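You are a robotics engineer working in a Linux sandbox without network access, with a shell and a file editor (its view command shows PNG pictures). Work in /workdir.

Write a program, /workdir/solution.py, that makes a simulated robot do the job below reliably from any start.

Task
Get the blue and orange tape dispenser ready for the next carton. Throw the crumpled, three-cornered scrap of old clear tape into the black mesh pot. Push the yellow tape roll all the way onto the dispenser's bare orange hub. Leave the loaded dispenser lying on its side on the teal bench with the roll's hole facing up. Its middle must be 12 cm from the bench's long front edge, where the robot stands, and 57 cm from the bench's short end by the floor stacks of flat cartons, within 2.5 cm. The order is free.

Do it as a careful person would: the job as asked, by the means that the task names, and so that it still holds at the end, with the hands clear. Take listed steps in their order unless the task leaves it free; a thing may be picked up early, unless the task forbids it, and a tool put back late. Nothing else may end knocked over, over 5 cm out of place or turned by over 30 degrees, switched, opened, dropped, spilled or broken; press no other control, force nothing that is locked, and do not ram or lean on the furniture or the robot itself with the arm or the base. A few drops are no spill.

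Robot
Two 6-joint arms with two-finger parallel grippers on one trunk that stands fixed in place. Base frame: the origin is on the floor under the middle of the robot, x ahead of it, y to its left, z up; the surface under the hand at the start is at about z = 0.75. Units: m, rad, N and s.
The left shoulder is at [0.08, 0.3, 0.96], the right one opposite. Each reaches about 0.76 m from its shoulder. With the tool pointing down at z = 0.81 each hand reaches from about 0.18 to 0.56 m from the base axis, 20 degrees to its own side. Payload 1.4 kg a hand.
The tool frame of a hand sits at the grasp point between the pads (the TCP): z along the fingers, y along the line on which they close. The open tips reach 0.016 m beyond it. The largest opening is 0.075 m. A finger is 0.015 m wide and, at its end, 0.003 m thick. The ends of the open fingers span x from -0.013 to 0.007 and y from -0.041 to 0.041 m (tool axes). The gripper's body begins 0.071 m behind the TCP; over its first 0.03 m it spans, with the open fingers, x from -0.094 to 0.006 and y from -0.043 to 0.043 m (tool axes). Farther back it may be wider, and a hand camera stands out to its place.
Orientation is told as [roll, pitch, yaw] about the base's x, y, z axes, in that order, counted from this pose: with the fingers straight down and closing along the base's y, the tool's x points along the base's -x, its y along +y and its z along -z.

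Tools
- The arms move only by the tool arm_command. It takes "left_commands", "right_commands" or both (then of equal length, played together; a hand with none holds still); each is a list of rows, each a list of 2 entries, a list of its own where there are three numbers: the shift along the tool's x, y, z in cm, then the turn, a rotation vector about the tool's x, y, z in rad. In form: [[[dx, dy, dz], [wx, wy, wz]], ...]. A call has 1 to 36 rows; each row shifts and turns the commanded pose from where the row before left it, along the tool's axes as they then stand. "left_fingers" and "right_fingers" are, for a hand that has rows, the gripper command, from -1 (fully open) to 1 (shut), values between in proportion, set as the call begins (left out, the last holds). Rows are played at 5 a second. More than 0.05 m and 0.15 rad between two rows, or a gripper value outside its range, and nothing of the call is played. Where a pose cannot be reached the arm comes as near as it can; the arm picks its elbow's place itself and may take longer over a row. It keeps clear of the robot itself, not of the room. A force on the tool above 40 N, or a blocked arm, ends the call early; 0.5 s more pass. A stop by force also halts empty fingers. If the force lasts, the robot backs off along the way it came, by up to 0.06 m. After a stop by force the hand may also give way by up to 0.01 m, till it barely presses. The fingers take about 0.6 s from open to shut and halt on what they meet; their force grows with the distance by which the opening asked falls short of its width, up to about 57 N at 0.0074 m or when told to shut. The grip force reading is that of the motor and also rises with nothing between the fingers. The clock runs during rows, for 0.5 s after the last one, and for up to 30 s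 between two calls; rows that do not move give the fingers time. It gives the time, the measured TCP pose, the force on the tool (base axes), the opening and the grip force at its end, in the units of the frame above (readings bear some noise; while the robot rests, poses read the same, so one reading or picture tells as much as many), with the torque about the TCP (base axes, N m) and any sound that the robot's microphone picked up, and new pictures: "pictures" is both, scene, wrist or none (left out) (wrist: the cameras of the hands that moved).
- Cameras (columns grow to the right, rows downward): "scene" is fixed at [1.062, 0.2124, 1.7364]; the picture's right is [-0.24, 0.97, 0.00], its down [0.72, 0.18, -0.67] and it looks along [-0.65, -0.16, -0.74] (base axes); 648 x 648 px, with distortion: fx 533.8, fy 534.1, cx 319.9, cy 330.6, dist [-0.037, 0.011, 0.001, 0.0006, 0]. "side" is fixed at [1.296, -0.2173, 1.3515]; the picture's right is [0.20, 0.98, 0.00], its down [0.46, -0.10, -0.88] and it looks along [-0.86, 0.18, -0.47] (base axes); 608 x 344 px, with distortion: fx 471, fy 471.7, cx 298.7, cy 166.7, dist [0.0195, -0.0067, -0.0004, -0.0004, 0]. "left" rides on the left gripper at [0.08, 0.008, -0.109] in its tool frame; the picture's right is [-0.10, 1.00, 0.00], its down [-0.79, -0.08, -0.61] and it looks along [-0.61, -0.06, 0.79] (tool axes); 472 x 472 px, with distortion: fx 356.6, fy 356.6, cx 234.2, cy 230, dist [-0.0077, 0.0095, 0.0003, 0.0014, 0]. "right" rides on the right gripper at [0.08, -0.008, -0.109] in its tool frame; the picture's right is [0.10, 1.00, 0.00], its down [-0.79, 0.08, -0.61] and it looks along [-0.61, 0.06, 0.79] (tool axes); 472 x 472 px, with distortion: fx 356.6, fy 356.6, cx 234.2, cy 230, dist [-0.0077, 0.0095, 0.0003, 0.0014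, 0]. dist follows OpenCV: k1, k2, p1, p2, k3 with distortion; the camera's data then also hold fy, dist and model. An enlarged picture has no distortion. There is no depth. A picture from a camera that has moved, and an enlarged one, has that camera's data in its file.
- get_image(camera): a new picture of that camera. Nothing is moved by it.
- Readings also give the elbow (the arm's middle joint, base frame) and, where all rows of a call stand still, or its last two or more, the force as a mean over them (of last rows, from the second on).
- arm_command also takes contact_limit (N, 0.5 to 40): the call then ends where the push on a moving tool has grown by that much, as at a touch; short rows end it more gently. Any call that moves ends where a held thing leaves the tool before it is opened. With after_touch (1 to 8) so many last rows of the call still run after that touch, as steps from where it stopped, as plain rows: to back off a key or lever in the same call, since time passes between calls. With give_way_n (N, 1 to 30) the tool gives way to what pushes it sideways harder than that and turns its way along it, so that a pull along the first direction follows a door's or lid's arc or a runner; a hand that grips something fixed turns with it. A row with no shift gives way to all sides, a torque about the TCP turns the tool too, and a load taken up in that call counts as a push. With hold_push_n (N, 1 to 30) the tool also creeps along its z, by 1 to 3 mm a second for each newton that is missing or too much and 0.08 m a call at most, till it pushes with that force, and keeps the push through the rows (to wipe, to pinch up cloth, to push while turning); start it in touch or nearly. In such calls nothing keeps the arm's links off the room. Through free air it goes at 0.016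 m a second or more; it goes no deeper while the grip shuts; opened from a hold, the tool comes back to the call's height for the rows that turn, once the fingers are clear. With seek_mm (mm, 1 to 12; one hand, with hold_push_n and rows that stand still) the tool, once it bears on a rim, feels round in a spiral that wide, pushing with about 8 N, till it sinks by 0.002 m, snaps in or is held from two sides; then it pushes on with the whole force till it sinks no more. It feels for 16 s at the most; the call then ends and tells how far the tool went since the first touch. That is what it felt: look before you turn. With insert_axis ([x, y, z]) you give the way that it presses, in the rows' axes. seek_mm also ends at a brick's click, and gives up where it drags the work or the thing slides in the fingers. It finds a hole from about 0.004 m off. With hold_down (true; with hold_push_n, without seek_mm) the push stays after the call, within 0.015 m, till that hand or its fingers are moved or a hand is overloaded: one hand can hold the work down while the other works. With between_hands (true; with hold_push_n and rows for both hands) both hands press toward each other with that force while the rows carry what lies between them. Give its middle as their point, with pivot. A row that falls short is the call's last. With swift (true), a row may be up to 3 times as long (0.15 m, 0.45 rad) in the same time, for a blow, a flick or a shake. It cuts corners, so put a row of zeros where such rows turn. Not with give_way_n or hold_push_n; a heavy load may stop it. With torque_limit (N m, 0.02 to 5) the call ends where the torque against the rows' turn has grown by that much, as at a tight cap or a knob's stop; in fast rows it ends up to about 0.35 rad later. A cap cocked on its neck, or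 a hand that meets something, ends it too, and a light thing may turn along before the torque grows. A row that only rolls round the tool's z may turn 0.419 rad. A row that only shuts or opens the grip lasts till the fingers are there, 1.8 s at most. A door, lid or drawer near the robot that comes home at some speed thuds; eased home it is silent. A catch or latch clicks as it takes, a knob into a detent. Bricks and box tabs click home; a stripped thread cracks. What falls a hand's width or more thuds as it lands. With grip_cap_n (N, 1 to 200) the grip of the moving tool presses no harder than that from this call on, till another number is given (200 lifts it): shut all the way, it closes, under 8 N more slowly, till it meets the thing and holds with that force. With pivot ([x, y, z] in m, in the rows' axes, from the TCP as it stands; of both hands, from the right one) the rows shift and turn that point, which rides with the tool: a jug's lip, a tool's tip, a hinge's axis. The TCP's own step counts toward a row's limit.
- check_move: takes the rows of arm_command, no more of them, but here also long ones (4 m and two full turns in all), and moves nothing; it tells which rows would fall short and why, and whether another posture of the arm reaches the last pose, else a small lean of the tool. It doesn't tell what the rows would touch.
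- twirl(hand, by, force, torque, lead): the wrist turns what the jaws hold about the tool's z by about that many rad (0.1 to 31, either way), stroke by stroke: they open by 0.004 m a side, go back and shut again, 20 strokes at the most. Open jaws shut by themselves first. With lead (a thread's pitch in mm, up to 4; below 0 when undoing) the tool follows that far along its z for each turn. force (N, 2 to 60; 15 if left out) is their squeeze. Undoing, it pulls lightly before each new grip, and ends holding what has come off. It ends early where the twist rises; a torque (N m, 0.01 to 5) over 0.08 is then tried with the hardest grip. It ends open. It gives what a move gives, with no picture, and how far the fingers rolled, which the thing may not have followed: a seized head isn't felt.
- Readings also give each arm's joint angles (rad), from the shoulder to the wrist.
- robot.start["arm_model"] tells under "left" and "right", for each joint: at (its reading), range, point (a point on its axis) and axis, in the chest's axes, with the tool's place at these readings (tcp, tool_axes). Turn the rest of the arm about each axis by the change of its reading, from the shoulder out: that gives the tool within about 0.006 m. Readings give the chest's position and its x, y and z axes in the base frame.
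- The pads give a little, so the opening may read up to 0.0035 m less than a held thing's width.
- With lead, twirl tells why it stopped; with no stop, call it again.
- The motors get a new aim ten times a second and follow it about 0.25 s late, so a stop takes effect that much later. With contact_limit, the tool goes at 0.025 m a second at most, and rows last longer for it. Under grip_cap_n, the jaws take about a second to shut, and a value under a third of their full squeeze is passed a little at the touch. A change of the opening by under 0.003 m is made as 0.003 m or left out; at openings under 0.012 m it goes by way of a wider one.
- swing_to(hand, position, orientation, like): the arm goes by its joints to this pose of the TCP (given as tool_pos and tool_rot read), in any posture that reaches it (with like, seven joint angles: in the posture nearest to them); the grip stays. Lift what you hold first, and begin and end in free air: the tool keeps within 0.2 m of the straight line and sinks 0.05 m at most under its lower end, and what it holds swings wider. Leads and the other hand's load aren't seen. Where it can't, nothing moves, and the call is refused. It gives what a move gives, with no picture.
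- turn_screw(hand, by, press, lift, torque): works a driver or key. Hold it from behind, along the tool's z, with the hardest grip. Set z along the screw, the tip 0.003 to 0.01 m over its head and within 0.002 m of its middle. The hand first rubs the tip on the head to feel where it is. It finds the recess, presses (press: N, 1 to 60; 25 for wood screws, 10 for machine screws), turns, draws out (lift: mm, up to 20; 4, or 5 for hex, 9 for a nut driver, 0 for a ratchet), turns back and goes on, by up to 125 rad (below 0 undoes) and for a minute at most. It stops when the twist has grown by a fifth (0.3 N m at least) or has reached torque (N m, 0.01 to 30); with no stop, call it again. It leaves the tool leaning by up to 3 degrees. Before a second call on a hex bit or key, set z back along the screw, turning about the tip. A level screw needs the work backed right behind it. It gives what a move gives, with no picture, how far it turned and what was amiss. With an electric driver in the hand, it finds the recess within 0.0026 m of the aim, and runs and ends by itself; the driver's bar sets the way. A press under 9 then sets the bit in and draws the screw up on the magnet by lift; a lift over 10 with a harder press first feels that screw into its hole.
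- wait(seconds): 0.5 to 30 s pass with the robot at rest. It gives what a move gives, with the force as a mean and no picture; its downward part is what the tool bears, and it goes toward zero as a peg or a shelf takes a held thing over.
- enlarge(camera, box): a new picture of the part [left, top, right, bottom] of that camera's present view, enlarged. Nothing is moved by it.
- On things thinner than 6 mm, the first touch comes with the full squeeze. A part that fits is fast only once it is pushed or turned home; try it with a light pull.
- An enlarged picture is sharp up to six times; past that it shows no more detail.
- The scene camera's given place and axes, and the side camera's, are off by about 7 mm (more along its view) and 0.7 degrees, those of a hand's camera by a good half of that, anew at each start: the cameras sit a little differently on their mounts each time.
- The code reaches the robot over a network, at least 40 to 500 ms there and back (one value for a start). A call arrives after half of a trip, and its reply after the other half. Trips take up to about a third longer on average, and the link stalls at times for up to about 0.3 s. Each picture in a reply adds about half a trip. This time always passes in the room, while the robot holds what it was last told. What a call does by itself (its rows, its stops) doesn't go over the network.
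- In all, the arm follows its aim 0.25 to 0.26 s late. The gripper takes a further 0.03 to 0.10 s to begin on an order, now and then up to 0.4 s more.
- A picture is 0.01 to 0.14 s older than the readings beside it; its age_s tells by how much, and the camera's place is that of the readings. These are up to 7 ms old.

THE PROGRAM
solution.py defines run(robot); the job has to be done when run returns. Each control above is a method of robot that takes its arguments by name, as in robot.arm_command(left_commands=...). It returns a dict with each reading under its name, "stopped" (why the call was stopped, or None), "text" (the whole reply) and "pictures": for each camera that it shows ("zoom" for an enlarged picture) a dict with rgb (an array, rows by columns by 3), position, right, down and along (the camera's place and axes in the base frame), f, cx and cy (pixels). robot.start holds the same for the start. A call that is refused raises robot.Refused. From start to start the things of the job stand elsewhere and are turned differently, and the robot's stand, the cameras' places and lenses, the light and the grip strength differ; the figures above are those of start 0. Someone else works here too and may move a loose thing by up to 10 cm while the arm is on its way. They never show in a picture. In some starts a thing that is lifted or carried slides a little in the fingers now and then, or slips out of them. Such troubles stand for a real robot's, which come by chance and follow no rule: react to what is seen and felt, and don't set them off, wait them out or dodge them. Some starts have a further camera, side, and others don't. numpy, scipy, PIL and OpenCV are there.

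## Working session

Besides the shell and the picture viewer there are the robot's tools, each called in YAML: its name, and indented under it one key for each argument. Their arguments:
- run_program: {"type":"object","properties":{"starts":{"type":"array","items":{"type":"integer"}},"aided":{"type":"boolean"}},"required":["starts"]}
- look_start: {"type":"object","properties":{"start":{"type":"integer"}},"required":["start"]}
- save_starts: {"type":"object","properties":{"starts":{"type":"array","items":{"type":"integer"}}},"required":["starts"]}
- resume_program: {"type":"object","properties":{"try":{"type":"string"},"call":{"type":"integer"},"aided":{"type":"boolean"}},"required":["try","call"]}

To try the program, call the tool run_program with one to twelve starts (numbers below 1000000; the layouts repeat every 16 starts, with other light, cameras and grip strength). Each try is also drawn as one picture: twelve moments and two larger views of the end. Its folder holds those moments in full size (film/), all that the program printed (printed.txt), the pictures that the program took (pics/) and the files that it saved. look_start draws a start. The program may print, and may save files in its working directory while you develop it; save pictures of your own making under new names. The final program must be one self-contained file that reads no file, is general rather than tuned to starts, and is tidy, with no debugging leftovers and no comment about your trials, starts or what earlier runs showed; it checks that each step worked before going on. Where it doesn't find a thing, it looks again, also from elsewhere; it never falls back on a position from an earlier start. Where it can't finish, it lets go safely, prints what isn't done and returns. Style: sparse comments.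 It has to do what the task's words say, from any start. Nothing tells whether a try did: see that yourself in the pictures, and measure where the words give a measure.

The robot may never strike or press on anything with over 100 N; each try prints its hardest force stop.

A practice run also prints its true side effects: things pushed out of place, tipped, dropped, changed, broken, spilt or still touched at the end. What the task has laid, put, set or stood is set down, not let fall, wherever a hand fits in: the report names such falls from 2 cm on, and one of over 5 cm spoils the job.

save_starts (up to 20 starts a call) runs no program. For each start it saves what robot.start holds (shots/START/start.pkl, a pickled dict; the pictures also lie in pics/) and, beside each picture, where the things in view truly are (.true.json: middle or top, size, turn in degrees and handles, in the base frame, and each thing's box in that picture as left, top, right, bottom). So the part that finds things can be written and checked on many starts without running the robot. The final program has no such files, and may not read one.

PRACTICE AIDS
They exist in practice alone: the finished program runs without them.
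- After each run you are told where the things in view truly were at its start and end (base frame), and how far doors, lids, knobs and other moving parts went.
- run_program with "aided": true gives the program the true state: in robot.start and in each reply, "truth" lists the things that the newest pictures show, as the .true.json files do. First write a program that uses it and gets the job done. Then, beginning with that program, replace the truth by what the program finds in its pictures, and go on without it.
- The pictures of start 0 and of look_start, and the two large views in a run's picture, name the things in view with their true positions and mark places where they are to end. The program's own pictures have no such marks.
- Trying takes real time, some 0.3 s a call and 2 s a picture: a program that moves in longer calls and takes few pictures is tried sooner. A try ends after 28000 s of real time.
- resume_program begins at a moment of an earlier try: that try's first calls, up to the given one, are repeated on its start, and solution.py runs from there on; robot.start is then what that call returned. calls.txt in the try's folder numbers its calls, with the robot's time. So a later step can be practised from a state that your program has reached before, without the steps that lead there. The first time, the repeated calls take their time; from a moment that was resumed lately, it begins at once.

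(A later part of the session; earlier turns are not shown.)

```bash
cd /workdir && cat dev/p1.py
```

```text
"""Bins the tape scrap, sets the dispenser on its place and pushes the new roll onto the hub."""
from collections import Counter, namedtuple
from functools import cache
from itertools import product

import cv2
import numpy as np
from scipy import ndimage as ndi, optimize
from scipy.spatial.transform import Rotation
import pickle, traceback  #DBG
np.set_printoptions(precision=4, suppress=True, linewidth=170)  #DBG
LOG = []  #DBG
import builtins, sys  #DBG
def print(*a):  #DBG
    if __name__ == '__main__' and sys.argv[0] != '' and 'robot_link' not in ' '.join(f.filename for f in traceback.extract_stack()): return builtins.print(*a)  #DBG
    with open('dbg.txt', 'a') as f: builtins.print(*a, file=f)  #DBG
    if not str(a[0]).startswith((' ', 'survey')): builtins.print(*[str(x)[:130] for x in a])  #DBG

UP = np.array([0.0, 0.0, 1.0])
FLAT = np.array([1.0, 1.0, 0.0])
DOWNWARD = np.diag([-1.0, 1.0, -1.0])
STILL = [[0, 0, 0], [0, 0, 0]]
CAMERA = np.array([0.08, 0.0, -0.109])
BENCH, BENCH_DEPTH, TRAVEL, TIP = 0.75, 0.355, 0.915, 0.016

FROM_FRONT, FROM_END = 0.12, 0.57
END_MARGIN = 0.008    # the bench's end is taken to lie this far beyond the last teal

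# Circles of a round thing: radius, height over its top, channel, +1 if brighter inside, which arc shows.
ROLL = ((0.0495, 0, 'light', 1, 'all'), (0.0409, 0, 'yellow', -1, 'all'),
        (0.0495, -0.048, 'yellow', 1, 'near'), (0.038, -0.048, 'red', -1, 'far'))
HUB = ((0.036, 0, 'red', 1, 'all'), (0.0324, 0, 'red', -1, 'all'),
       (0.031, -0.0428, 'red', -1, 'far'), (0.0426, -0.0433, 'red', 1, 'near'))
HUB_IN_BORE = ((0.036, 0, 'orange', 1, 'all'), (0.0324, 0, 'red', -1, 'all'), (0.031, -0.0428, 'orange', -1, 'far'))
ROLL_HEIGHT, HUB_HEIGHT, SEATED = 0.048, 0.0438, 0.011
ROLL_TOP, HUB_TOP, POT_TOP = BENCH + ROLL_HEIGHT, BENCH + HUB_HEIGHT, BENCH + 0.098

# The scrap's outline, its point along x.
SCRAP = 0.001 * np.array([(-40, 19), (-12, 13), (12, 7), (40, 3), (40, -5), (13, -10), (-20, -18), (-39, -20)])
SCRAP_OPENING = 0.042

# The dispenser in its own axes, from the top of the hub: blue tops, bare places beside them, footprint discs.
PLATE = 0.001 * np.array([(x, y, 15) for x, y in (
    (-46, 38), (-53, 28), (-60, 32), (-57, 17), (-69, 23), (-59, 4), (-68, 9), (-77, 14),
    (-59, -9), (-70, -4), (-84, 4), (-58, -24), (-70, -17), (-91, -6), (-62, -35), (-73, -31))])
BRAKE = 0.001 * np.array([(x, y, 8) for x, y in ((51, 19), (42, 34), (32, 44), (20, 49), (4, 52), (-13, 54), (-30, 50))])
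BESIDE = 0.001 * np.array([(x, y, 15) for x, y in (
    (56, -1), (54, -17), (45, -35), (28, -49), (7, -56), (-17, -53), (-44, -45),
    (-60, -54), (-84, -51), (-99, -27), (-111, -9), (-95, 17), (-74, 39))])
FOOTPRINT = 0.001 * np.array([(0, 2, 55), (-68, -10, 34), (-52, 22, 27)])
MIDDLE = np.array([-0.027, 0.002, 0.0])
BARE_SIDE = np.radians(-58)

# A fingertip's outline as the hand's camera sees it, in the tool's axes, from its inner face.
FINGER = 0.001 * np.array([(6.5, 7.5, -11), (6.5, 1.5, 15), (6.5, 0, 15), (-5.5, 0, 15), (-25.5, 0, -11)])

# A pinch on a ring's wall: its mean radius, the opening before, how deep the tips go, the weight borne.
Pinch = namedtuple('Pinch', 'model radius opening depth weight')
ON_HUB = Pinch(HUB, 0.034, 0.03, 0.022, 2.2)
ON_ROLL = Pinch(ROLL, 0.0435, 0.04, 0.02, 1.3)
ON_BOTH = Pinch(ROLL, 0.041, 0.044, 0.028, 3.5)


class Retry(Exception):
    """A step went wrong, so the bench has to be looked over again."""


class NoWay(Retry):
    """A step cannot be begun as things lie."""


# Geometry

def norm(v):
    return float(np.linalg.norm(v))


def unit(v):
    return np.asarray(v, float) / np.linalg.norm(v)


def turn(w):
    return cv2.Rodrigues(np.asarray(w, float))[0]


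def rotvec(R):
    return Rotation.from_matrix(R).as_rotvec()


def swing(a, b):
    """Least rotation that takes direction a to direction b."""
    w = np.cross(a, b)
    return turn(w * np.arctan2(norm(w), a @ b) / max(norm(w), 1e-12))


def slant(a, b=UP):
    return float(np.degrees(np.arccos(np.clip(a @ b, -1, 1))))


def heading(a):
    return np.array([np.cos(a), np.sin(a), 0.0])


def bearing(v):
    return float(np.arctan2(v[1], v[0]))


def wrap(a):
    return (a + np.pi) % (2 * np.pi) - np.pi


def at_height(p, z):
    return np.array([p[0], p[1], z])


def tool_axes(yaw, lean=0.0):
    """Fingers down, leaning by `lean` toward the heading `yaw`, with the camera behind them."""
    return turn(yaw * UP) @ turn([0, -lean, 0]) @ DOWNWARD


def circle(c, n, r, h, a):
    u = unit(np.cross(np.cross(n, [0.8, 0.6, 0]), n))
    return c + h * n + r * (np.cos(a)[:, None] * u + np.sin(a)[:, None] * np.cross(n, u))


def hand_points(opening):
    """Points on the fingers, the gripper's body and the camera, in the tool's axes."""
    fingers = [(0.006 - s * (0.012 + 0.088 * d), side * (opening / 2 + 0.003 + 0.025 * d), TIP - 0.078 * d)
               for d, s, side in product(np.linspace(0, 1, 7), np.linspace(0, 1, 5), (-1, 1))]
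    body = product(np.linspace(-0.094, 0.006, 5), np.linspace(-0.045, 0.045, 5), [-0.071])
    camera = product((0.03, 0.065, 0.105), (-0.03, 0, 0.03), (-0.085, -0.135))
    return np.array([*fingers, *body, *camera])


def clearance(points, posts):
    """Least distance of points from upright cylinders (x, y, radius, top)."""
    posts, points = np.reshape(posts, (-1, 1, 4)), np.reshape(points, (-1, 3))
    aside = np.linalg.norm(points[:, :2] - posts[..., :2], axis=-1) - posts[..., 2]
    return float(np.maximum(aside, points[:, 2] - posts[..., 3]).min(initial=1.0))


def dispenser_posts(hub, yaw):
    return [(*(hub + turn(yaw * UP) @ [x, y, 0])[:2], r, HUB_TOP + 0.015) for x, y, r in FOOTPRINT]


def gap(posts, others):
    """Least level distance between two sets of cylinders."""
    return min(clearance([x, y, -1], others) - r for x, y, r, _ in posts)


# Seeing

class View:
    """A picture with its camera."""

    def __init__(self, pic):
        self.rgb = np.asarray(pic['rgb'])
        self.size = np.array(self.rgb.shape[1::-1])
        self.pos = np.array(pic['position'], float)
        self.R = Rotation.from_matrix(np.array([pic['right'], pic['down'], pic['along']]).T).as_matrix()
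        self.f = np.array([pic['f'], pic.get('fy', pic['f'])], float)
        self.c = np.array([pic['cx'], pic['cy']], float)
        self.dist = np.array(pic.get('dist', np.zeros(5)), float)
        self.channels = {}

    def correct(self, R, about, shift=0.0):
        self.pos = about + R @ (self.pos - about) + shift
        self.R = R @ self.R
        return self

    def pixel(self, P):
        q = (np.asarray(P) - self.pos) @ self.R
        depth = np.maximum(q[..., 2], 1e-3)
        x, y = q[..., 0] / depth, q[..., 1] / depth
        k1, k2, p1, p2, k3 = self.dist
        r2 = np.minimum(x * x + y * y, 1.5)
        g = 1 + r2 * (k1 + r2 * (k2 + r2 * k3))
        return np.stack([x * g + 2 * p1 * x * y + p2 * (r2 + 2 * x * x),
                         y * g + p1 * (r2 + 2 * y * y) + 2 * p2 * x * y], -1) * self.f + self.c

    def inside(self, uv, margin=3):
        return ((uv >= margin) & (uv <= self.size - 1 - margin)).all(-1)

    def grain(self, P):
        """Metres per pixel at P."""
        return norm(P - self.pos) / self.f[0]

    def steepness(self, P):
        return unit(self.pos - P)[2]

    def onto(self, P, z):
        """Where the line of sight through P meets the height z."""
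        return self.pos + (P - self.pos) * (z - self.pos[2]) / (P[2] - self.pos[2])

    def channel(self, name):
        if name not in self.channels:
            mix = {'red': (1, 0, 0), 'yellow': (0.5, 0.5, -1), 'light': (0.5, 0.5, 0), 'orange': (1, -1, 0)}[name]
            self.channels[name] = np.float32(self.rgb) @ np.float32(mix)
        return self.channels[name]

    def sample(self, P, res):
        """The colours at a grid of points `res` apart, and where they are valid."""
        uv = np.float32(self.pixel(P))
        fine = res / self.grain(P.mean((0, 1)))
        rgb = cv2.GaussianBlur(self.rgb, (0, 0), 0.4 * fine) if fine > 1.5 else self.rgb
        im = cv2.remap(rgb, uv[..., 0], uv[..., 1], cv2.INTER_LINEAR, borderMode=cv2.BORDER_REPLICATE)
        return np.float32(im), self.inside(uv, 1)

    def plan(self, around, half, res, z):
        """The picture laid onto a level plane (rows along x, columns along y), where it is valid, and its points."""
        x, y = (around[i] + np.arange(-h, h, res) for i, h in enumerate(np.broadcast_to(half, 2)))
        P = np.stack(np.broadcast_arrays(x[:, None], y, z), -1)
        return *self.sample(P, res), P


def tealness(im):
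    cold = im[..., 1:].min(-1)
    return (cold - im[..., 0]) / (cold + 15)


def respond(im, res, *rings):
    """Weighted sum of the picture's means over rings (inner radius, outer radius, weight) about each pixel."""
    m = int(max(outer for _, outer, _ in rings) / res) + 1
    d, kernel = np.hypot(*np.mgrid[-m:m + 1, -m:m + 1]), 0
    for inner, outer, weight in rings:
        ring = np.clip(d - inner / res + 0.5, 0, 1) * np.clip(outer / res - d + 0.5, 0, 1)
        kernel += weight * ring / ring.sum()
    return cv2.filter2D(np.float32(im), -1, np.float32(kernel), borderType=cv2.BORDER_CONSTANT)


def peak(score, P):
    i = np.unravel_index(score.argmax(), score.shape)
    return float(score[i]), P[i]


def camera_shift(view, p, R, opening):
    """By how much a hand's camera sits off its given place, from the outline of the fingertips."""
    light = ndi.gaussian_filter(np.log(view.rgb[..., 1] + 15.0), 1)
    corners = np.array([p + (FINGER + [0, opening / 2, 0]) * [1, side, 1] @ R.T for side in (-1, 1)])
    points = np.linspace(corners[:, :-1], corners[:, 1:], 9)
    out = np.diff(view.pixel(corners), axis=1)[..., ::-1] * [1, -1]
    out *= -np.sign(out[:, 1:2, 1:]) / np.linalg.norm(out, axis=-1, keepdims=True)
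    shift = np.zeros(3)
    for step, n, width in ((0.0013, 10, 3), (0.0003, 5, 1.5)):
        shifts = shift + step * np.array(list(product(range(-n, n + 1), repeat=3)))
        uv = view.pixel(points - shifts[:, None, None, None])
        outer, inner = (ndi.map_coordinates(light, [q[..., 1], q[..., 0]], order=1) for q in (uv + width * out, uv - width * out))
        score, shift = peak(np.clip(outer - inner, -0.1, 0.5).mean((1, 2, 3)), shifts)
    return shift * (score > 0.25)


def ring_edges(view, model, c, n, reach, hidden):
    """Edge points within `reach` pixels of the model's circles."""
    a = np.linspace(0, 2 * np.pi, 120, endpoint=False)
    s = np.arange(-reach - 1.5, reach + 1.51, 0.5)
    found = []
    for r, h, channel, sign, arc in model:
        P = circle(c, n, r, h, a)
        out, ray, uv = (P - c - h * n) / r, view.pos - P, view.pixel(P)
        ok = view.inside(uv)
        if arc == 'near':
            ok &= (ray * out).sum(1) > 0.05 * np.linalg.norm(ray, axis=1)
        if arc == 'far':
            ok &= np.linalg.norm(P - ray * (h / (ray @ n))[:, None] - c, axis=1) < r - 0.002
        if hidden:
            ok &= ~hidden(view, P)
        if not ok.any():
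            continue
        along = view.pixel(circle(c, n, r, h, a + 0.01)) - uv
        along /= np.linalg.norm(along, axis=1)[:, None] + 1e-9
        across = along[:, ::-1] * [1, -1]
        across *= np.sign((across * (view.pixel(P + 0.001 * out) - uv)).sum(1))[:, None]
        uv, along, across = uv[ok], along[ok], across[ok]
        q = uv[:, None, None] + s[:, None, None] * across[:, None, None] + np.arange(-1, 2)[:, None] * along[:, None, None]
        profile = ndi.map_coordinates(view.channel(channel), [q[..., 1], q[..., 0]], order=1, mode='nearest').mean(2)
        g = -2 * sign * ndi.gaussian_filter1d(profile, 1.5, axis=1, order=1, mode='nearest')
        crest = (g[:, 1:-1] >= g[:, :-2]) & (g[:, 1:-1] >= g[:, 2:])
        merit = crest * np.sqrt(np.maximum(g[:, 1:-1], 0)) * np.exp(-0.5 * (s[1:-1] / reach) ** 2)
        i, j = merit.argmax(1) + 1, np.arange(len(uv))
        g0, g1, g2 = g[j, i - 1], g[j, i], g[j, i + 1]
        off = s[i] + 0.5 * np.clip(0.5 * (g0 - g2) / np.minimum(g0 - 2 * g1 + g2, -1e-6), -1, 1)
        weight = np.clip((g1 - 2) / 8, 0, 1) * (merit.max(1) > 0)
        found.append((r, h, a[ok], uv + off[:, None] * across, across, weight))
    return found


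class Ring:
    """Middle of the top (c) and axis (n) of a round thing, fitted to the edges in a view.

    The first `free` of x, y, z and the two tilts are fitted; `seen` is the share of the top's rims that was found.
    """

    def __init__(self, view, model, c, n=UP, slack=0.005, free=5, hidden=None):
        self.c, self.n, self.seen = np.array(c, float), unit(n), 0.0
        first = float(np.clip(slack / view.grain(self.c), 2, 24))
        for step, reach in enumerate(np.r_[first, np.geomspace(first, 2, 5), 2]):
            edges = ring_edges(view, model, self.c, self.n, reach, hidden)
            if not edges:
                return
            weight = np.concatenate([e[-1] for e in edges])
            x = optimize.least_squares(
                lambda x: np.r_[weight * self.misses(view, edges, *self.moved(x)), 20 * x[:3], x[3:]],
                np.zeros(free if step else min(free, 3)), loss='cauchy', f_scale=reach / 5, x_scale='jac', max_nfev=12).x
            self.c, self.n = self.moved(x)
        good = (np.abs(self.misses(view, edges, self.c, self.n)) < 0.8) & (weight > 0.25)
        on_top = np.concatenate([np.full(len(e[2]), e[1] == 0) for e in edges])
        self.seen = (good & on_top).sum() / 240
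        self.edges = edges  #DBG

    def moved(self, x):
        x = np.r_[x, np.zeros(5 - len(x))]
        return self.c + x[:3], unit(self.n + x[3:] @ circle(0, self.n, 1, 0, np.array([0, np.pi / 2])))

    @staticmethod
    def misses(view, edges, c, n):
        return np.concatenate([((view.pixel(circle(c, n, r, h, a)) - uv) * across).sum(1) for r, h, a, uv, across, _ in edges])

    def hides(self, view, P):
        """Which points this ring, as the roll, hides from the camera."""
        ray = view.pos - P
        t = (np.linspace(-ROLL_HEIGHT, 0, 9)[:, None] - (P - self.c) @ self.n) / (ray @ self.n)
        r = np.linalg.norm(np.cross(P + np.maximum(t, 0)[..., None] * ray - self.c, self.n), axis=-1)
        return (r.max(0) > 0.0375) & (r.min(0) < 0.051)


def ring_place(view, model, around, half, scales):
    """Contrast and place of the likeliest level yellow or orange rim at about the height of `around`."""
    res = 0.001
    im, valid, P = view.plan(around, half, res, around[2])
    r, g, b = np.moveaxis(im, -1, 0)
    if model is ROLL:
        tint = np.clip(np.minimum(r, g) - b, 0, None) * (g > 0.7 * r)
    else:
        tint = r * np.clip((r - np.maximum(g, b)) / (r + 20) / 0.3, 0, 1)
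    places = []
    for scale in scales:
        outer, inner = model[0][0] * scale, model[1][0] * scale
        rings = (inner, outer, 1), (outer + res, outer + 4 * res, -0.4), (inner - 4 * res, inner - res, -0.4)
        contrast, c = peak(respond(tint * valid, res, *rings), P)
        places.append((contrast, view.pos + (c - view.pos) / scale))
    return max(places, key=lambda place: place[0])


def find_ring(view, model, around, half, scales=(0.92, 0.96, 1, 1.04, 1.08)):
    contrast, c = ring_place(view, model, around, half, scales)
    ring = Ring(view, model, c) if contrast > 25 else None
    if ring: print('     ring', 'roll' if model is ROLL else 'hub', round(contrast), ring.c, np.degrees(ring.n[:2]).round(2), round(ring.seen, 2))  #DBG
    return ring if ring and ring.seen > 0.45 else None


def find_pot(view, around, half):
    """Score and middle of the pot's mouth: a colourless floor amid the teal, and a dark rim over it."""
    res = 0.002
    im, valid, _ = view.plan(around, half, res, BENCH + 0.005)
    grey = np.clip((0.45 - np.ptp(im, axis=-1) / (im.max(-1) + 25)) / 0.2, 0, 1) * valid
    teal = np.clip((tealness(im) - 0.15) / 0.2, 0, 1) * valid
    floor = respond(grey, res, (0, 0.036, 1)) * respond(teal, res, (0.044, 0.054, 1))
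    im, valid, P = view.plan(around, half, res, POT_TOP - 0.003)
    blue = np.log(im[..., 2] + 20)
    dark = np.clip((ndi.grey_closing(blue, (9, 9)) - blue) / 0.35, 0, 1) * valid
    rim = respond(dark, res, (0.0365, 0.0405, 1), (0.026, 0.032, -0.5), (0.045, 0.051, -0.5))
    score, c = peak(ndi.maximum_filter(floor, 5) * (0.2 + np.clip(rim, 0, None)), P)
    return score, at_height(c, POT_TOP)


def pot_paleness(view, pot):
    """How pale the inside of the pot looks, on a grid of 2 mm that faces the camera."""
    res, middle = 0.002, at_height(pot, (POT_TOP + BENCH) / 2)
    axes = circle(0, unit(view.pos - middle), 1, 0, np.array([0, np.pi / 2]))
    im, valid = view.sample(middle + res * np.stack(np.mgrid[-40:41, -40:41], -1) @ axes, res)
    a = np.linspace(0, 2 * np.pi, 24)
    outline = np.vstack([circle(middle, UP, 0.034, h, a) for h in (-0.046, 0.05)])
    inside = np.zeros(valid.shape, np.uint8)
    cv2.fillConvexPoly(inside, cv2.convexHull(np.int32(((outline - middle) @ axes.T)[:, ::-1] / res + 40.5)), 1)
    return ndi.gaussian_filter(im.min(-1), 1) / np.median(im[..., 1]) * inside * valid


def find_scrap(view, around, half, res, allowed):
    """Score, middle and heading of the point of the likeliest pale three-cornered outline on the teal."""
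    im, valid, P = view.plan(around, half, res, BENCH + 0.005)
    r, g, b = np.moveaxis(im, -1, 0)
    teal = (tealness(im) > 0.3) & valid
    if teal.mean() < 0.02:
        return 0.0, None, 0.0
    pale = r * np.clip((b - r) / 10 + 0.5, 0, 1) * np.clip((0.4 - (b - g) / (b + 20)) / 0.1, 0, 1) / np.median(g[teal])
    gain = max(0.002, 0.7 * view.grain(at_height(around, BENCH))) / res / 0.06
    dx, dy = (gain * ndi.gaussian_filter(pale, 0.0017 / res, order=order) for order in ((1, 0), (0, 1)))
    pad, rises = int(0.06 / res), []
    for a in np.arange(16) * np.pi / 8:
        rise = np.cos(a) * dx + np.sin(a) * dy - 0.5 * np.abs(np.sin(a) * dx - np.cos(a) * dy)
        loose = ndi.maximum_filter(np.clip(rise, 0, 1), 2 * round(0.002 / res) + 1)
        rises.append(np.pad(np.float32(valid * (0.85 * loose + 0.15 * np.clip(rise / 2, 0, 1))), pad))
    fill = np.pad(np.float32((pale > 0.3) & (tealness(im) < 0.5) & valid), pad)
    ground = np.pad(np.float32(teal), pad)
    sides = [(p, q - p, int(norm(q - p) / 0.006) + 1) for p, q in zip(SCRAP, np.roll(SCRAP, -1, 0))]
    points = np.array([p + side * (k + 0.5) / n for p, side, n in sides for k in range(n)])
    inward = np.array([bearing(side) - np.pi / 2 for _, side, n in sides for _ in range(n)])
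    inner = (0.55 * points - [0.004, 0])[::3]
    outer = (points - 0.009 * np.c_[np.cos(inward), np.sin(inward)])[::3]

    def mean(layers, offsets, a):
        offsets = np.round(offsets @ turn(a * UP)[:2, :2].T / res).astype(int) + pad
        return sum(layer[i:i + r.shape[0], j:j + r.shape[1]] for layer, (i, j) in zip(layers, offsets)) / len(offsets)

    places, where = [], allowed(P)
    for a in np.radians(np.arange(0, 360, 6)):
        edge = mean([rises[k] for k in np.round((inward + a) / (np.pi / 8)).astype(int) % 16], points, a)
        colour = (0.4 + 0.6 * mean([fill] * len(inner), inner, a)) * (0.4 + 0.6 * mean([ground] * len(outer), outer, a))
        places.append((*peak(edge * colour * where, P), a))
    return max(places, key=lambda place: place[0])


def dispenser_yaw(view, hub):
    """Score and turn of the dispenser about its hub, from its blue plate and brake."""
    r, g, b = np.moveaxis(np.float32(view.rgb), -1, 0)
    blue = np.clip(((b - g) / (b + 20) - 0.22) / 0.12, 0, 1) * (r > 0.25 * g)
    yaws = np.radians(np.arange(0, 360, 2.0))

    def share(points):
        uv = view.pixel(hub + np.array([points @ turn(a * UP).T for a in yaws]))
        return ndi.map_coordinates(blue, [uv[..., 1], uv[..., 0]], order=1).mean(1)

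    return peak(ndi.gaussian_filter1d(0.6 * share(PLATE) + 0.4 * share(BRAKE) - 0.5 * share(BESIDE), 1.5, mode='wrap'), yaws)


def border(teal, beyond, P, res, length):
    """Points of the outermost straight edge at which the teal begins, down the rows; None if it is too short."""
    first, columns = teal.argmax(0), np.nonzero(teal.any(0))[0]
    at = columns[(first[columns] > 6) & beyond[first[columns] - 6, columns]]
    best, on = length / res, None
    for slope in np.arange(-0.08, 0.081, 0.005) if len(at) else ():
        offsets = first[at] - slope * at
        tried = np.arange(offsets.min(), offsets.max() + 1)[:, None]
        near = np.abs(offsets - tried) < 0.003 / res
        merit = near.sum(1) - 3 * (first[columns] - slope * columns < tried - 0.007 / res).sum(1)
        if merit.max() > best:
            best, on = merit.max(), at[near[merit.argmax()]]
    return None if on is None else (P[first[on], on] + P[first[on] - 1, on]) / 2


def bench_edges(view):
    """Points on the bench's front edge and on its right-hand end."""
    res = 0.002
    im, valid, P = view.plan((0.3, -0.2), (0.25, 0.65), res, BENCH)
    depth = (im[..., 1:].min(-1) - im[..., 0]) * valid
    teal = ndi.binary_opening(depth > 0.4 * np.median(np.append(depth[depth > 35], 80)), np.ones((3, 3)))
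    labels, _ = ndi.label(teal)
    teal &= (np.bincount(labels.ravel()) > 0.001 / res ** 2)[labels]
    steel = (im[..., 2] > im[..., 1]) & (im[..., 1] > 1.03 * im[..., 0])
    return border(teal, valid, P, res, 0.1), border(teal.T, (valid & ~steel).T, P.transpose(1, 0, 2), res, 0.06)


class Eye:
    """A fixed camera."""

    def __init__(self, robot, name):
        self.robot, self.name = robot, name
        self.tilt, self.shift = np.eye(3), np.zeros(3)
        self.whole = View(robot.get_image(camera=name)['pictures'][name])

    def zoom(self, around, half):
        uv = self.whole.pixel(around + np.array(list(product((-1, 1), repeat=3))) * half)
        low = np.clip(uv.min(0), 0, self.whole.size - 20)
        high = np.clip(uv.max(0), low + 20, self.whole.size)
        reply = self.robot.enlarge(camera=self.name, box=[int(v) for v in (*low, *high)])
        LOG.append(reply)  #DBG
        view = View(reply['pictures']['zoom'])
        return view.correct(self.tilt, view.pos, self.shift)

    def adjust(self, tilt, shift):
        self.tilt, self.shift = tilt, shift
        self.whole.correct(tilt, self.whole.pos, shift)
```

```bash
cd /workdir && cat dev/p2.py
```

```text
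# Moving

class Arm:
    """One arm: kinematics, moves that allow for the soft joints and their friction, and its camera."""
    JOINTS = [0, 1, 3, 4, 5, 6]
    PLAY = np.array([3.0, 11.0, 7.0, 5.5, 4.0, 4.0]) * 1e-3     # rad lost to friction
    GIVE = 1 / np.array([80.0, 80.0, 80.0, 10.0, 10.0, 10.0])   # rad per N m

    def __init__(self, robot, side):
        self.robot, self.side = robot, side
        model, chest = robot.start['arm_model'][side], np.array(robot.start['chest position'])
        self.q0, self.limits = np.array(model['at'])[self.JOINTS], np.array(model['range'])[self.JOINTS]
        self.limits[2, 0] = max(self.limits[2, 0], 0.5)
        self.points = np.array(model['point'])[self.JOINTS] + chest
        self.axes = np.array([unit(a) for a in np.array(model['axis'])[self.JOINTS]])
        self.base, self.outward = self.points[0], np.sign(self.points[0, 1])
        self.p0 = np.array(model['tcp']) + chest
        self.R0 = Rotation.from_matrix(np.array(model['tool_axes']).T).as_matrix()
        self.offset = np.zeros(6)         # of the joints from their readings
        self.lag = np.zeros(6)            # by how much the joints trail their command
        self.load = (0.0, np.zeros(3))    # the weight borne, and where in the tool's axes
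        self.mount = np.zeros(3)          # of the camera from its given place
        self.holding = False
        self.read(robot.start)
        self.mount = self.R.T @ camera_shift(self.view(), self.p, self.R, self.opening)

    def forward(self, q):
        R, t, axes, points = np.eye(3), np.zeros(3), [], []
        for axis, point, angle in zip(self.axes, self.points, q - self.q0):
            axes.append(R @ axis)
            points.append(R @ point + t)
            step = turn(axis * angle)
            t, R = t + R @ (point - step @ point), R @ step
        p = R @ self.p0 + t
        return p, R @ self.R0, np.vstack([np.cross(axes, p - np.array(points)).T, np.transpose(axes)])

    def solve(self, p, R, q=None, margin=0.03):
        """Joint angles for a pose, or None."""
        if q is None:
            azimuth = bearing(p - 0.2 * R[:, 2] - self.base)
            roll = wrap(bearing(np.cross(R[:, 1], UP)) - azimuth)
            q = self.q0 + [azimuth * self.axes[0, 2], 0, 0, 0, 0, roll * self.axes[5, 2]]
        for _ in range(20):
            at, axes, J = self.forward(q)
            miss = np.r_[p - at, rotvec(R @ axes.T)]
            if np.abs(miss).max() < 2e-5:
                return q if self.room(q) > margin else None
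            d = np.linalg.solve(J.T @ J + 1e-5 * np.eye(6), J.T @ miss)
            q = np.clip(q + d * min(1, 0.6 / np.abs(d).max()), self.limits[:, 0] - 0.2, self.limits[:, 1] + 0.2)
        return None

    def room(self, q):
        return min((q - self.offset - self.limits[:, 0]).min(), (self.limits[:, 1] - q + self.offset).min())

    def read(self, reply):
        self.reply, self.opening = reply, reply[self.side + '_opening']
        self.p_read = np.array(reply[self.side + '_tool_pos'])
        self.R_read = Rotation.from_euler('xyz', reply[self.side + '_tool_rot']).as_matrix() @ DOWNWARD
        rounded = np.array(reply[self.side + '_joint angles'])[self.JOINTS]
        exact = self.solve(self.p_read, self.R_read, rounded, -1)
        self.q = (rounded if exact is None else exact) + self.offset
        self.p, self.R, _ = self.forward(self.q)

    def calibrate(self, sightings):
        """Fits the offsets to sightings of level rings: (joint readings, middle and axis in the tool's axes, true middle)."""
        def misses(offset):
            parts = [offset / 0.035]
            for q, c, n, place in sightings:
                p, R, _ = self.forward(q + offset)
                parts += [(p + R @ c - place) / 0.004, (R @ n)[:2] / 0.008]
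            return np.concatenate(parts)

        self.offset = optimize.least_squares(misses, np.zeros(6), loss='soft_l1', f_scale=2).x
        self.read(self.reply)
        print('  calibrated', self.side, len(sightings), np.degrees(self.offset).round(1), 'mount', (1000 * self.mount).round(1), 'worst', np.abs(misses(self.offset)[6:]).max(initial=0).round(1))  #DBG

    def call(self, rows, opening=None, **options):
        if opening is not None:
            options[self.side + '_fingers'] = float(np.clip(1 - opening / 0.0375, -1, 1))
        reply = self.robot.arm_command(**{self.side + '_commands': rows}, **options)
        self.read(reply)
        LOG.append(reply)  #DBG
        return reply['stopped']

    def grip(self, opening, rows=4, **options):
        aim = self.q + self.lag
        stopped = self.call([STILL] * rows, opening, **options)
        self.lag = self.sag(self.q) if stopped else aim - self.q
        self.holding = opening == 0
        print('   grip', self.side, self.reply['time'], opening, '->', self.opening, self.reply[self.side + '_gripper_force'], self.p, stopped or '')  #DBG

    def trace(self, poses, speed):
        """Joint angles, a row apart, along straight lines through the poses."""
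        path, p0, R0 = [self.q], self.p, self.R
        for p, R in poses:
            end = self.solve(p, R)
            if end is None:
                raise Retry(f'the {self.side} hand cannot reach {np.round(p, 3)}')
            w = rotvec(R0.T @ R)
            n = int(np.ceil(max(norm(p - p0) / (0.2 * speed), norm(w) / min(0.14, 1.2 * speed), 1e-6)))
            steps = np.r_[0.45, np.ones(n - 1), 0.45] if n > 1 else np.ones(1)
            shares = np.cumsum(steps) / steps.sum()
            leg = [path[-1]]
            for s in shares:
                q = self.solve(p0 + s * (p - p0), R0 @ turn(s * w), leg[-1], 0.0)
                if q is None or np.abs(q - leg[-1]).max() > 0.5:
                    leg = np.linspace(path[-1], end, max(n, int(np.abs(end - path[-1]).max() / 0.12)) + 2)
                    break
                leg.append(q)
            path.extend(leg[1:])
            p0, R0 = p, R
        return path

    def sag(self, q, force=np.zeros(3)):
        """The lead that the joints need to bear the load and to exert a force at the fingertips."""
        _, R, J = self.forward(q)
        weight, arm = self.load[0] * UP, R @ self.load[1]
        return self.GIVE * (J.T @ np.r_[weight + force, np.cross(arm, weight) + np.cross(TIP * R[:, 2], force)])

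    def move(self, *poses, speed=0.17, opening=None, look=False):
        """Goes through the poses (position, axes)."""
        path = self.trace(poses, speed)
        play, aims = np.clip(self.lag - self.sag(self.q), -2 * self.PLAY, 2 * self.PLAY), []
        for before, q in zip(path, path[1:]):
            play = np.clip(play + 6 * (q - before), np.minimum(play, -self.PLAY), np.maximum(play, self.PLAY))
            if np.abs(q - before).max() > 0.03:
                play = np.clip(play, -self.PLAY, self.PLAY)
            aims.append(q + play + self.sag(q))
        self.follow(aims, opening, look)
        print('   move', self.side, self.reply['time'], self.p, 'miss', (1000 * (self.p - poses[-1][0])).round(1), np.degrees(rotvec(self.R @ poses[-1][1].T)).round(1), 'f', self.reply[self.side + '_ft_force'], 'op', self.opening)  #DBG

    def push(self, force):
        """Leans on what the fingertips touch, with a force that grows evenly."""
        lead = self.sag(self.q, force)
        self.follow([self.q + self.lag + s * (lead - self.lag) for s in np.linspace(0, 1, 7)[1:]], None, False)
        print('   push', self.side, self.reply['time'], self.p, 'f', self.reply[self.side + '_ft_force'])  #DBG

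    def follow(self, aims, opening, look):
        rows, stopped = [], None
        p0, R0, _ = self.forward(self.q + self.lag - self.offset)
        for q in aims:
            p, R, _ = self.forward(q - self.offset)
            w = rotvec(R0.T @ R)
            n = int(max(norm(p - p0) / 0.048, norm(w) / 0.147)) + 1
            rows += [[(100 * (R0 @ turn(w * k / n)).T @ (p - p0) / n).tolist(), (w / n).tolist()] for k in range(n)]
            p0, R0 = p, R
        while rows and not stopped:
            now, rows = rows[:36], rows[36:]
            stopped = self.call(now, opening, pictures='wrist' if look and not rows else 'none')
        self.lag = self.sag(self.q) if stopped else aims[-1] - self.q
        if stopped:
            raise Retry(f'the {self.side} hand was stopped: {stopped}')

    def over(self, p, R):
        """The pose at travelling height over p, drawn toward the shoulder as far as the reach requires."""
        high = at_height(p, max(p[2], TRAVEL))
        for back in (0, 0.02, 0.04, 0.07):
            q = high + back * unit((self.base - p) * FLAT)
            if self.solve(q, R) is not None:
                return q, R
        return p, R

    def travel(self, p, R, **options):
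        """Goes to a pose by way of the travelling height."""
        up = [self.over(self.p, self.R)] if self.p[2] < TRAVEL - 0.01 else []
        down = [self.over(p, R)] if p[2] < TRAVEL - 0.01 else []
        self.move(*up, *down, (p, R), **options)

    def park(self):
        place = self.base * FLAT + [0.16, 0.19 * self.outward, 0.96]
        if norm(self.p - place) > 0.02:
            self.travel(place, tool_axes(0.87 * self.outward), speed=0.23)

    def view(self):
        pic = (self.reply.get('pictures') or {}).get(self.side)
        view = View(pic or self.robot.get_image(camera=self.side)['pictures'][self.side])
        return view.correct(self.R @ self.R_read.T, self.p_read, self.p - self.p_read + self.R @ self.mount)

    def strain(self, poses, opening, posts):
        """A cost for poses near the joints' limits or near things; infinite where they won't do."""
        hand, cost = hand_points(opening), 0.0
        for p, R in poses:
            points = p + hand @ R.T
            free = min(clearance(points, posts), points[hand[:, 2] < -0.03, 2].min() - BENCH)
            q = self.solve(p, R, margin=0.1) if free > 0.004 else None
            if q is None:
                return np.inf
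            cost = max(cost, 100 * max(0, 0.025 - free) + 3 * max(0, 0.45 - self.room(q)) + 0.15 * abs(q[5]))
        return cost


def cheapest(options, what):
    """Of options (cost, further cost as a function, choice), the choice with the least sum."""
    best, choice = np.inf, None
    for cost, further, option in sorted(options, key=lambda o: o[0]):
        if cost >= best:
            break
        cost += further(*option)
        if cost < best:
            best, choice = cost, option
    if choice is None:
        raise NoWay(f'there is no clear way to {what}')
    what == 'the pot' or print('  plan', what, round(best, 2), [o.side if isinstance(o, Arm) else np.round(np.float64(o), 3).tolist() for o in choice if np.size(o) < 6], [round(np.degrees(bearing(np.cross(o[:, 1], UP)))) for o in choice if np.size(o) == 9], [(round(slant(-o[:, 2])), round(o[2, 1], 2)) for o in choice if np.size(o) == 9])  #DBG
    return choice
```

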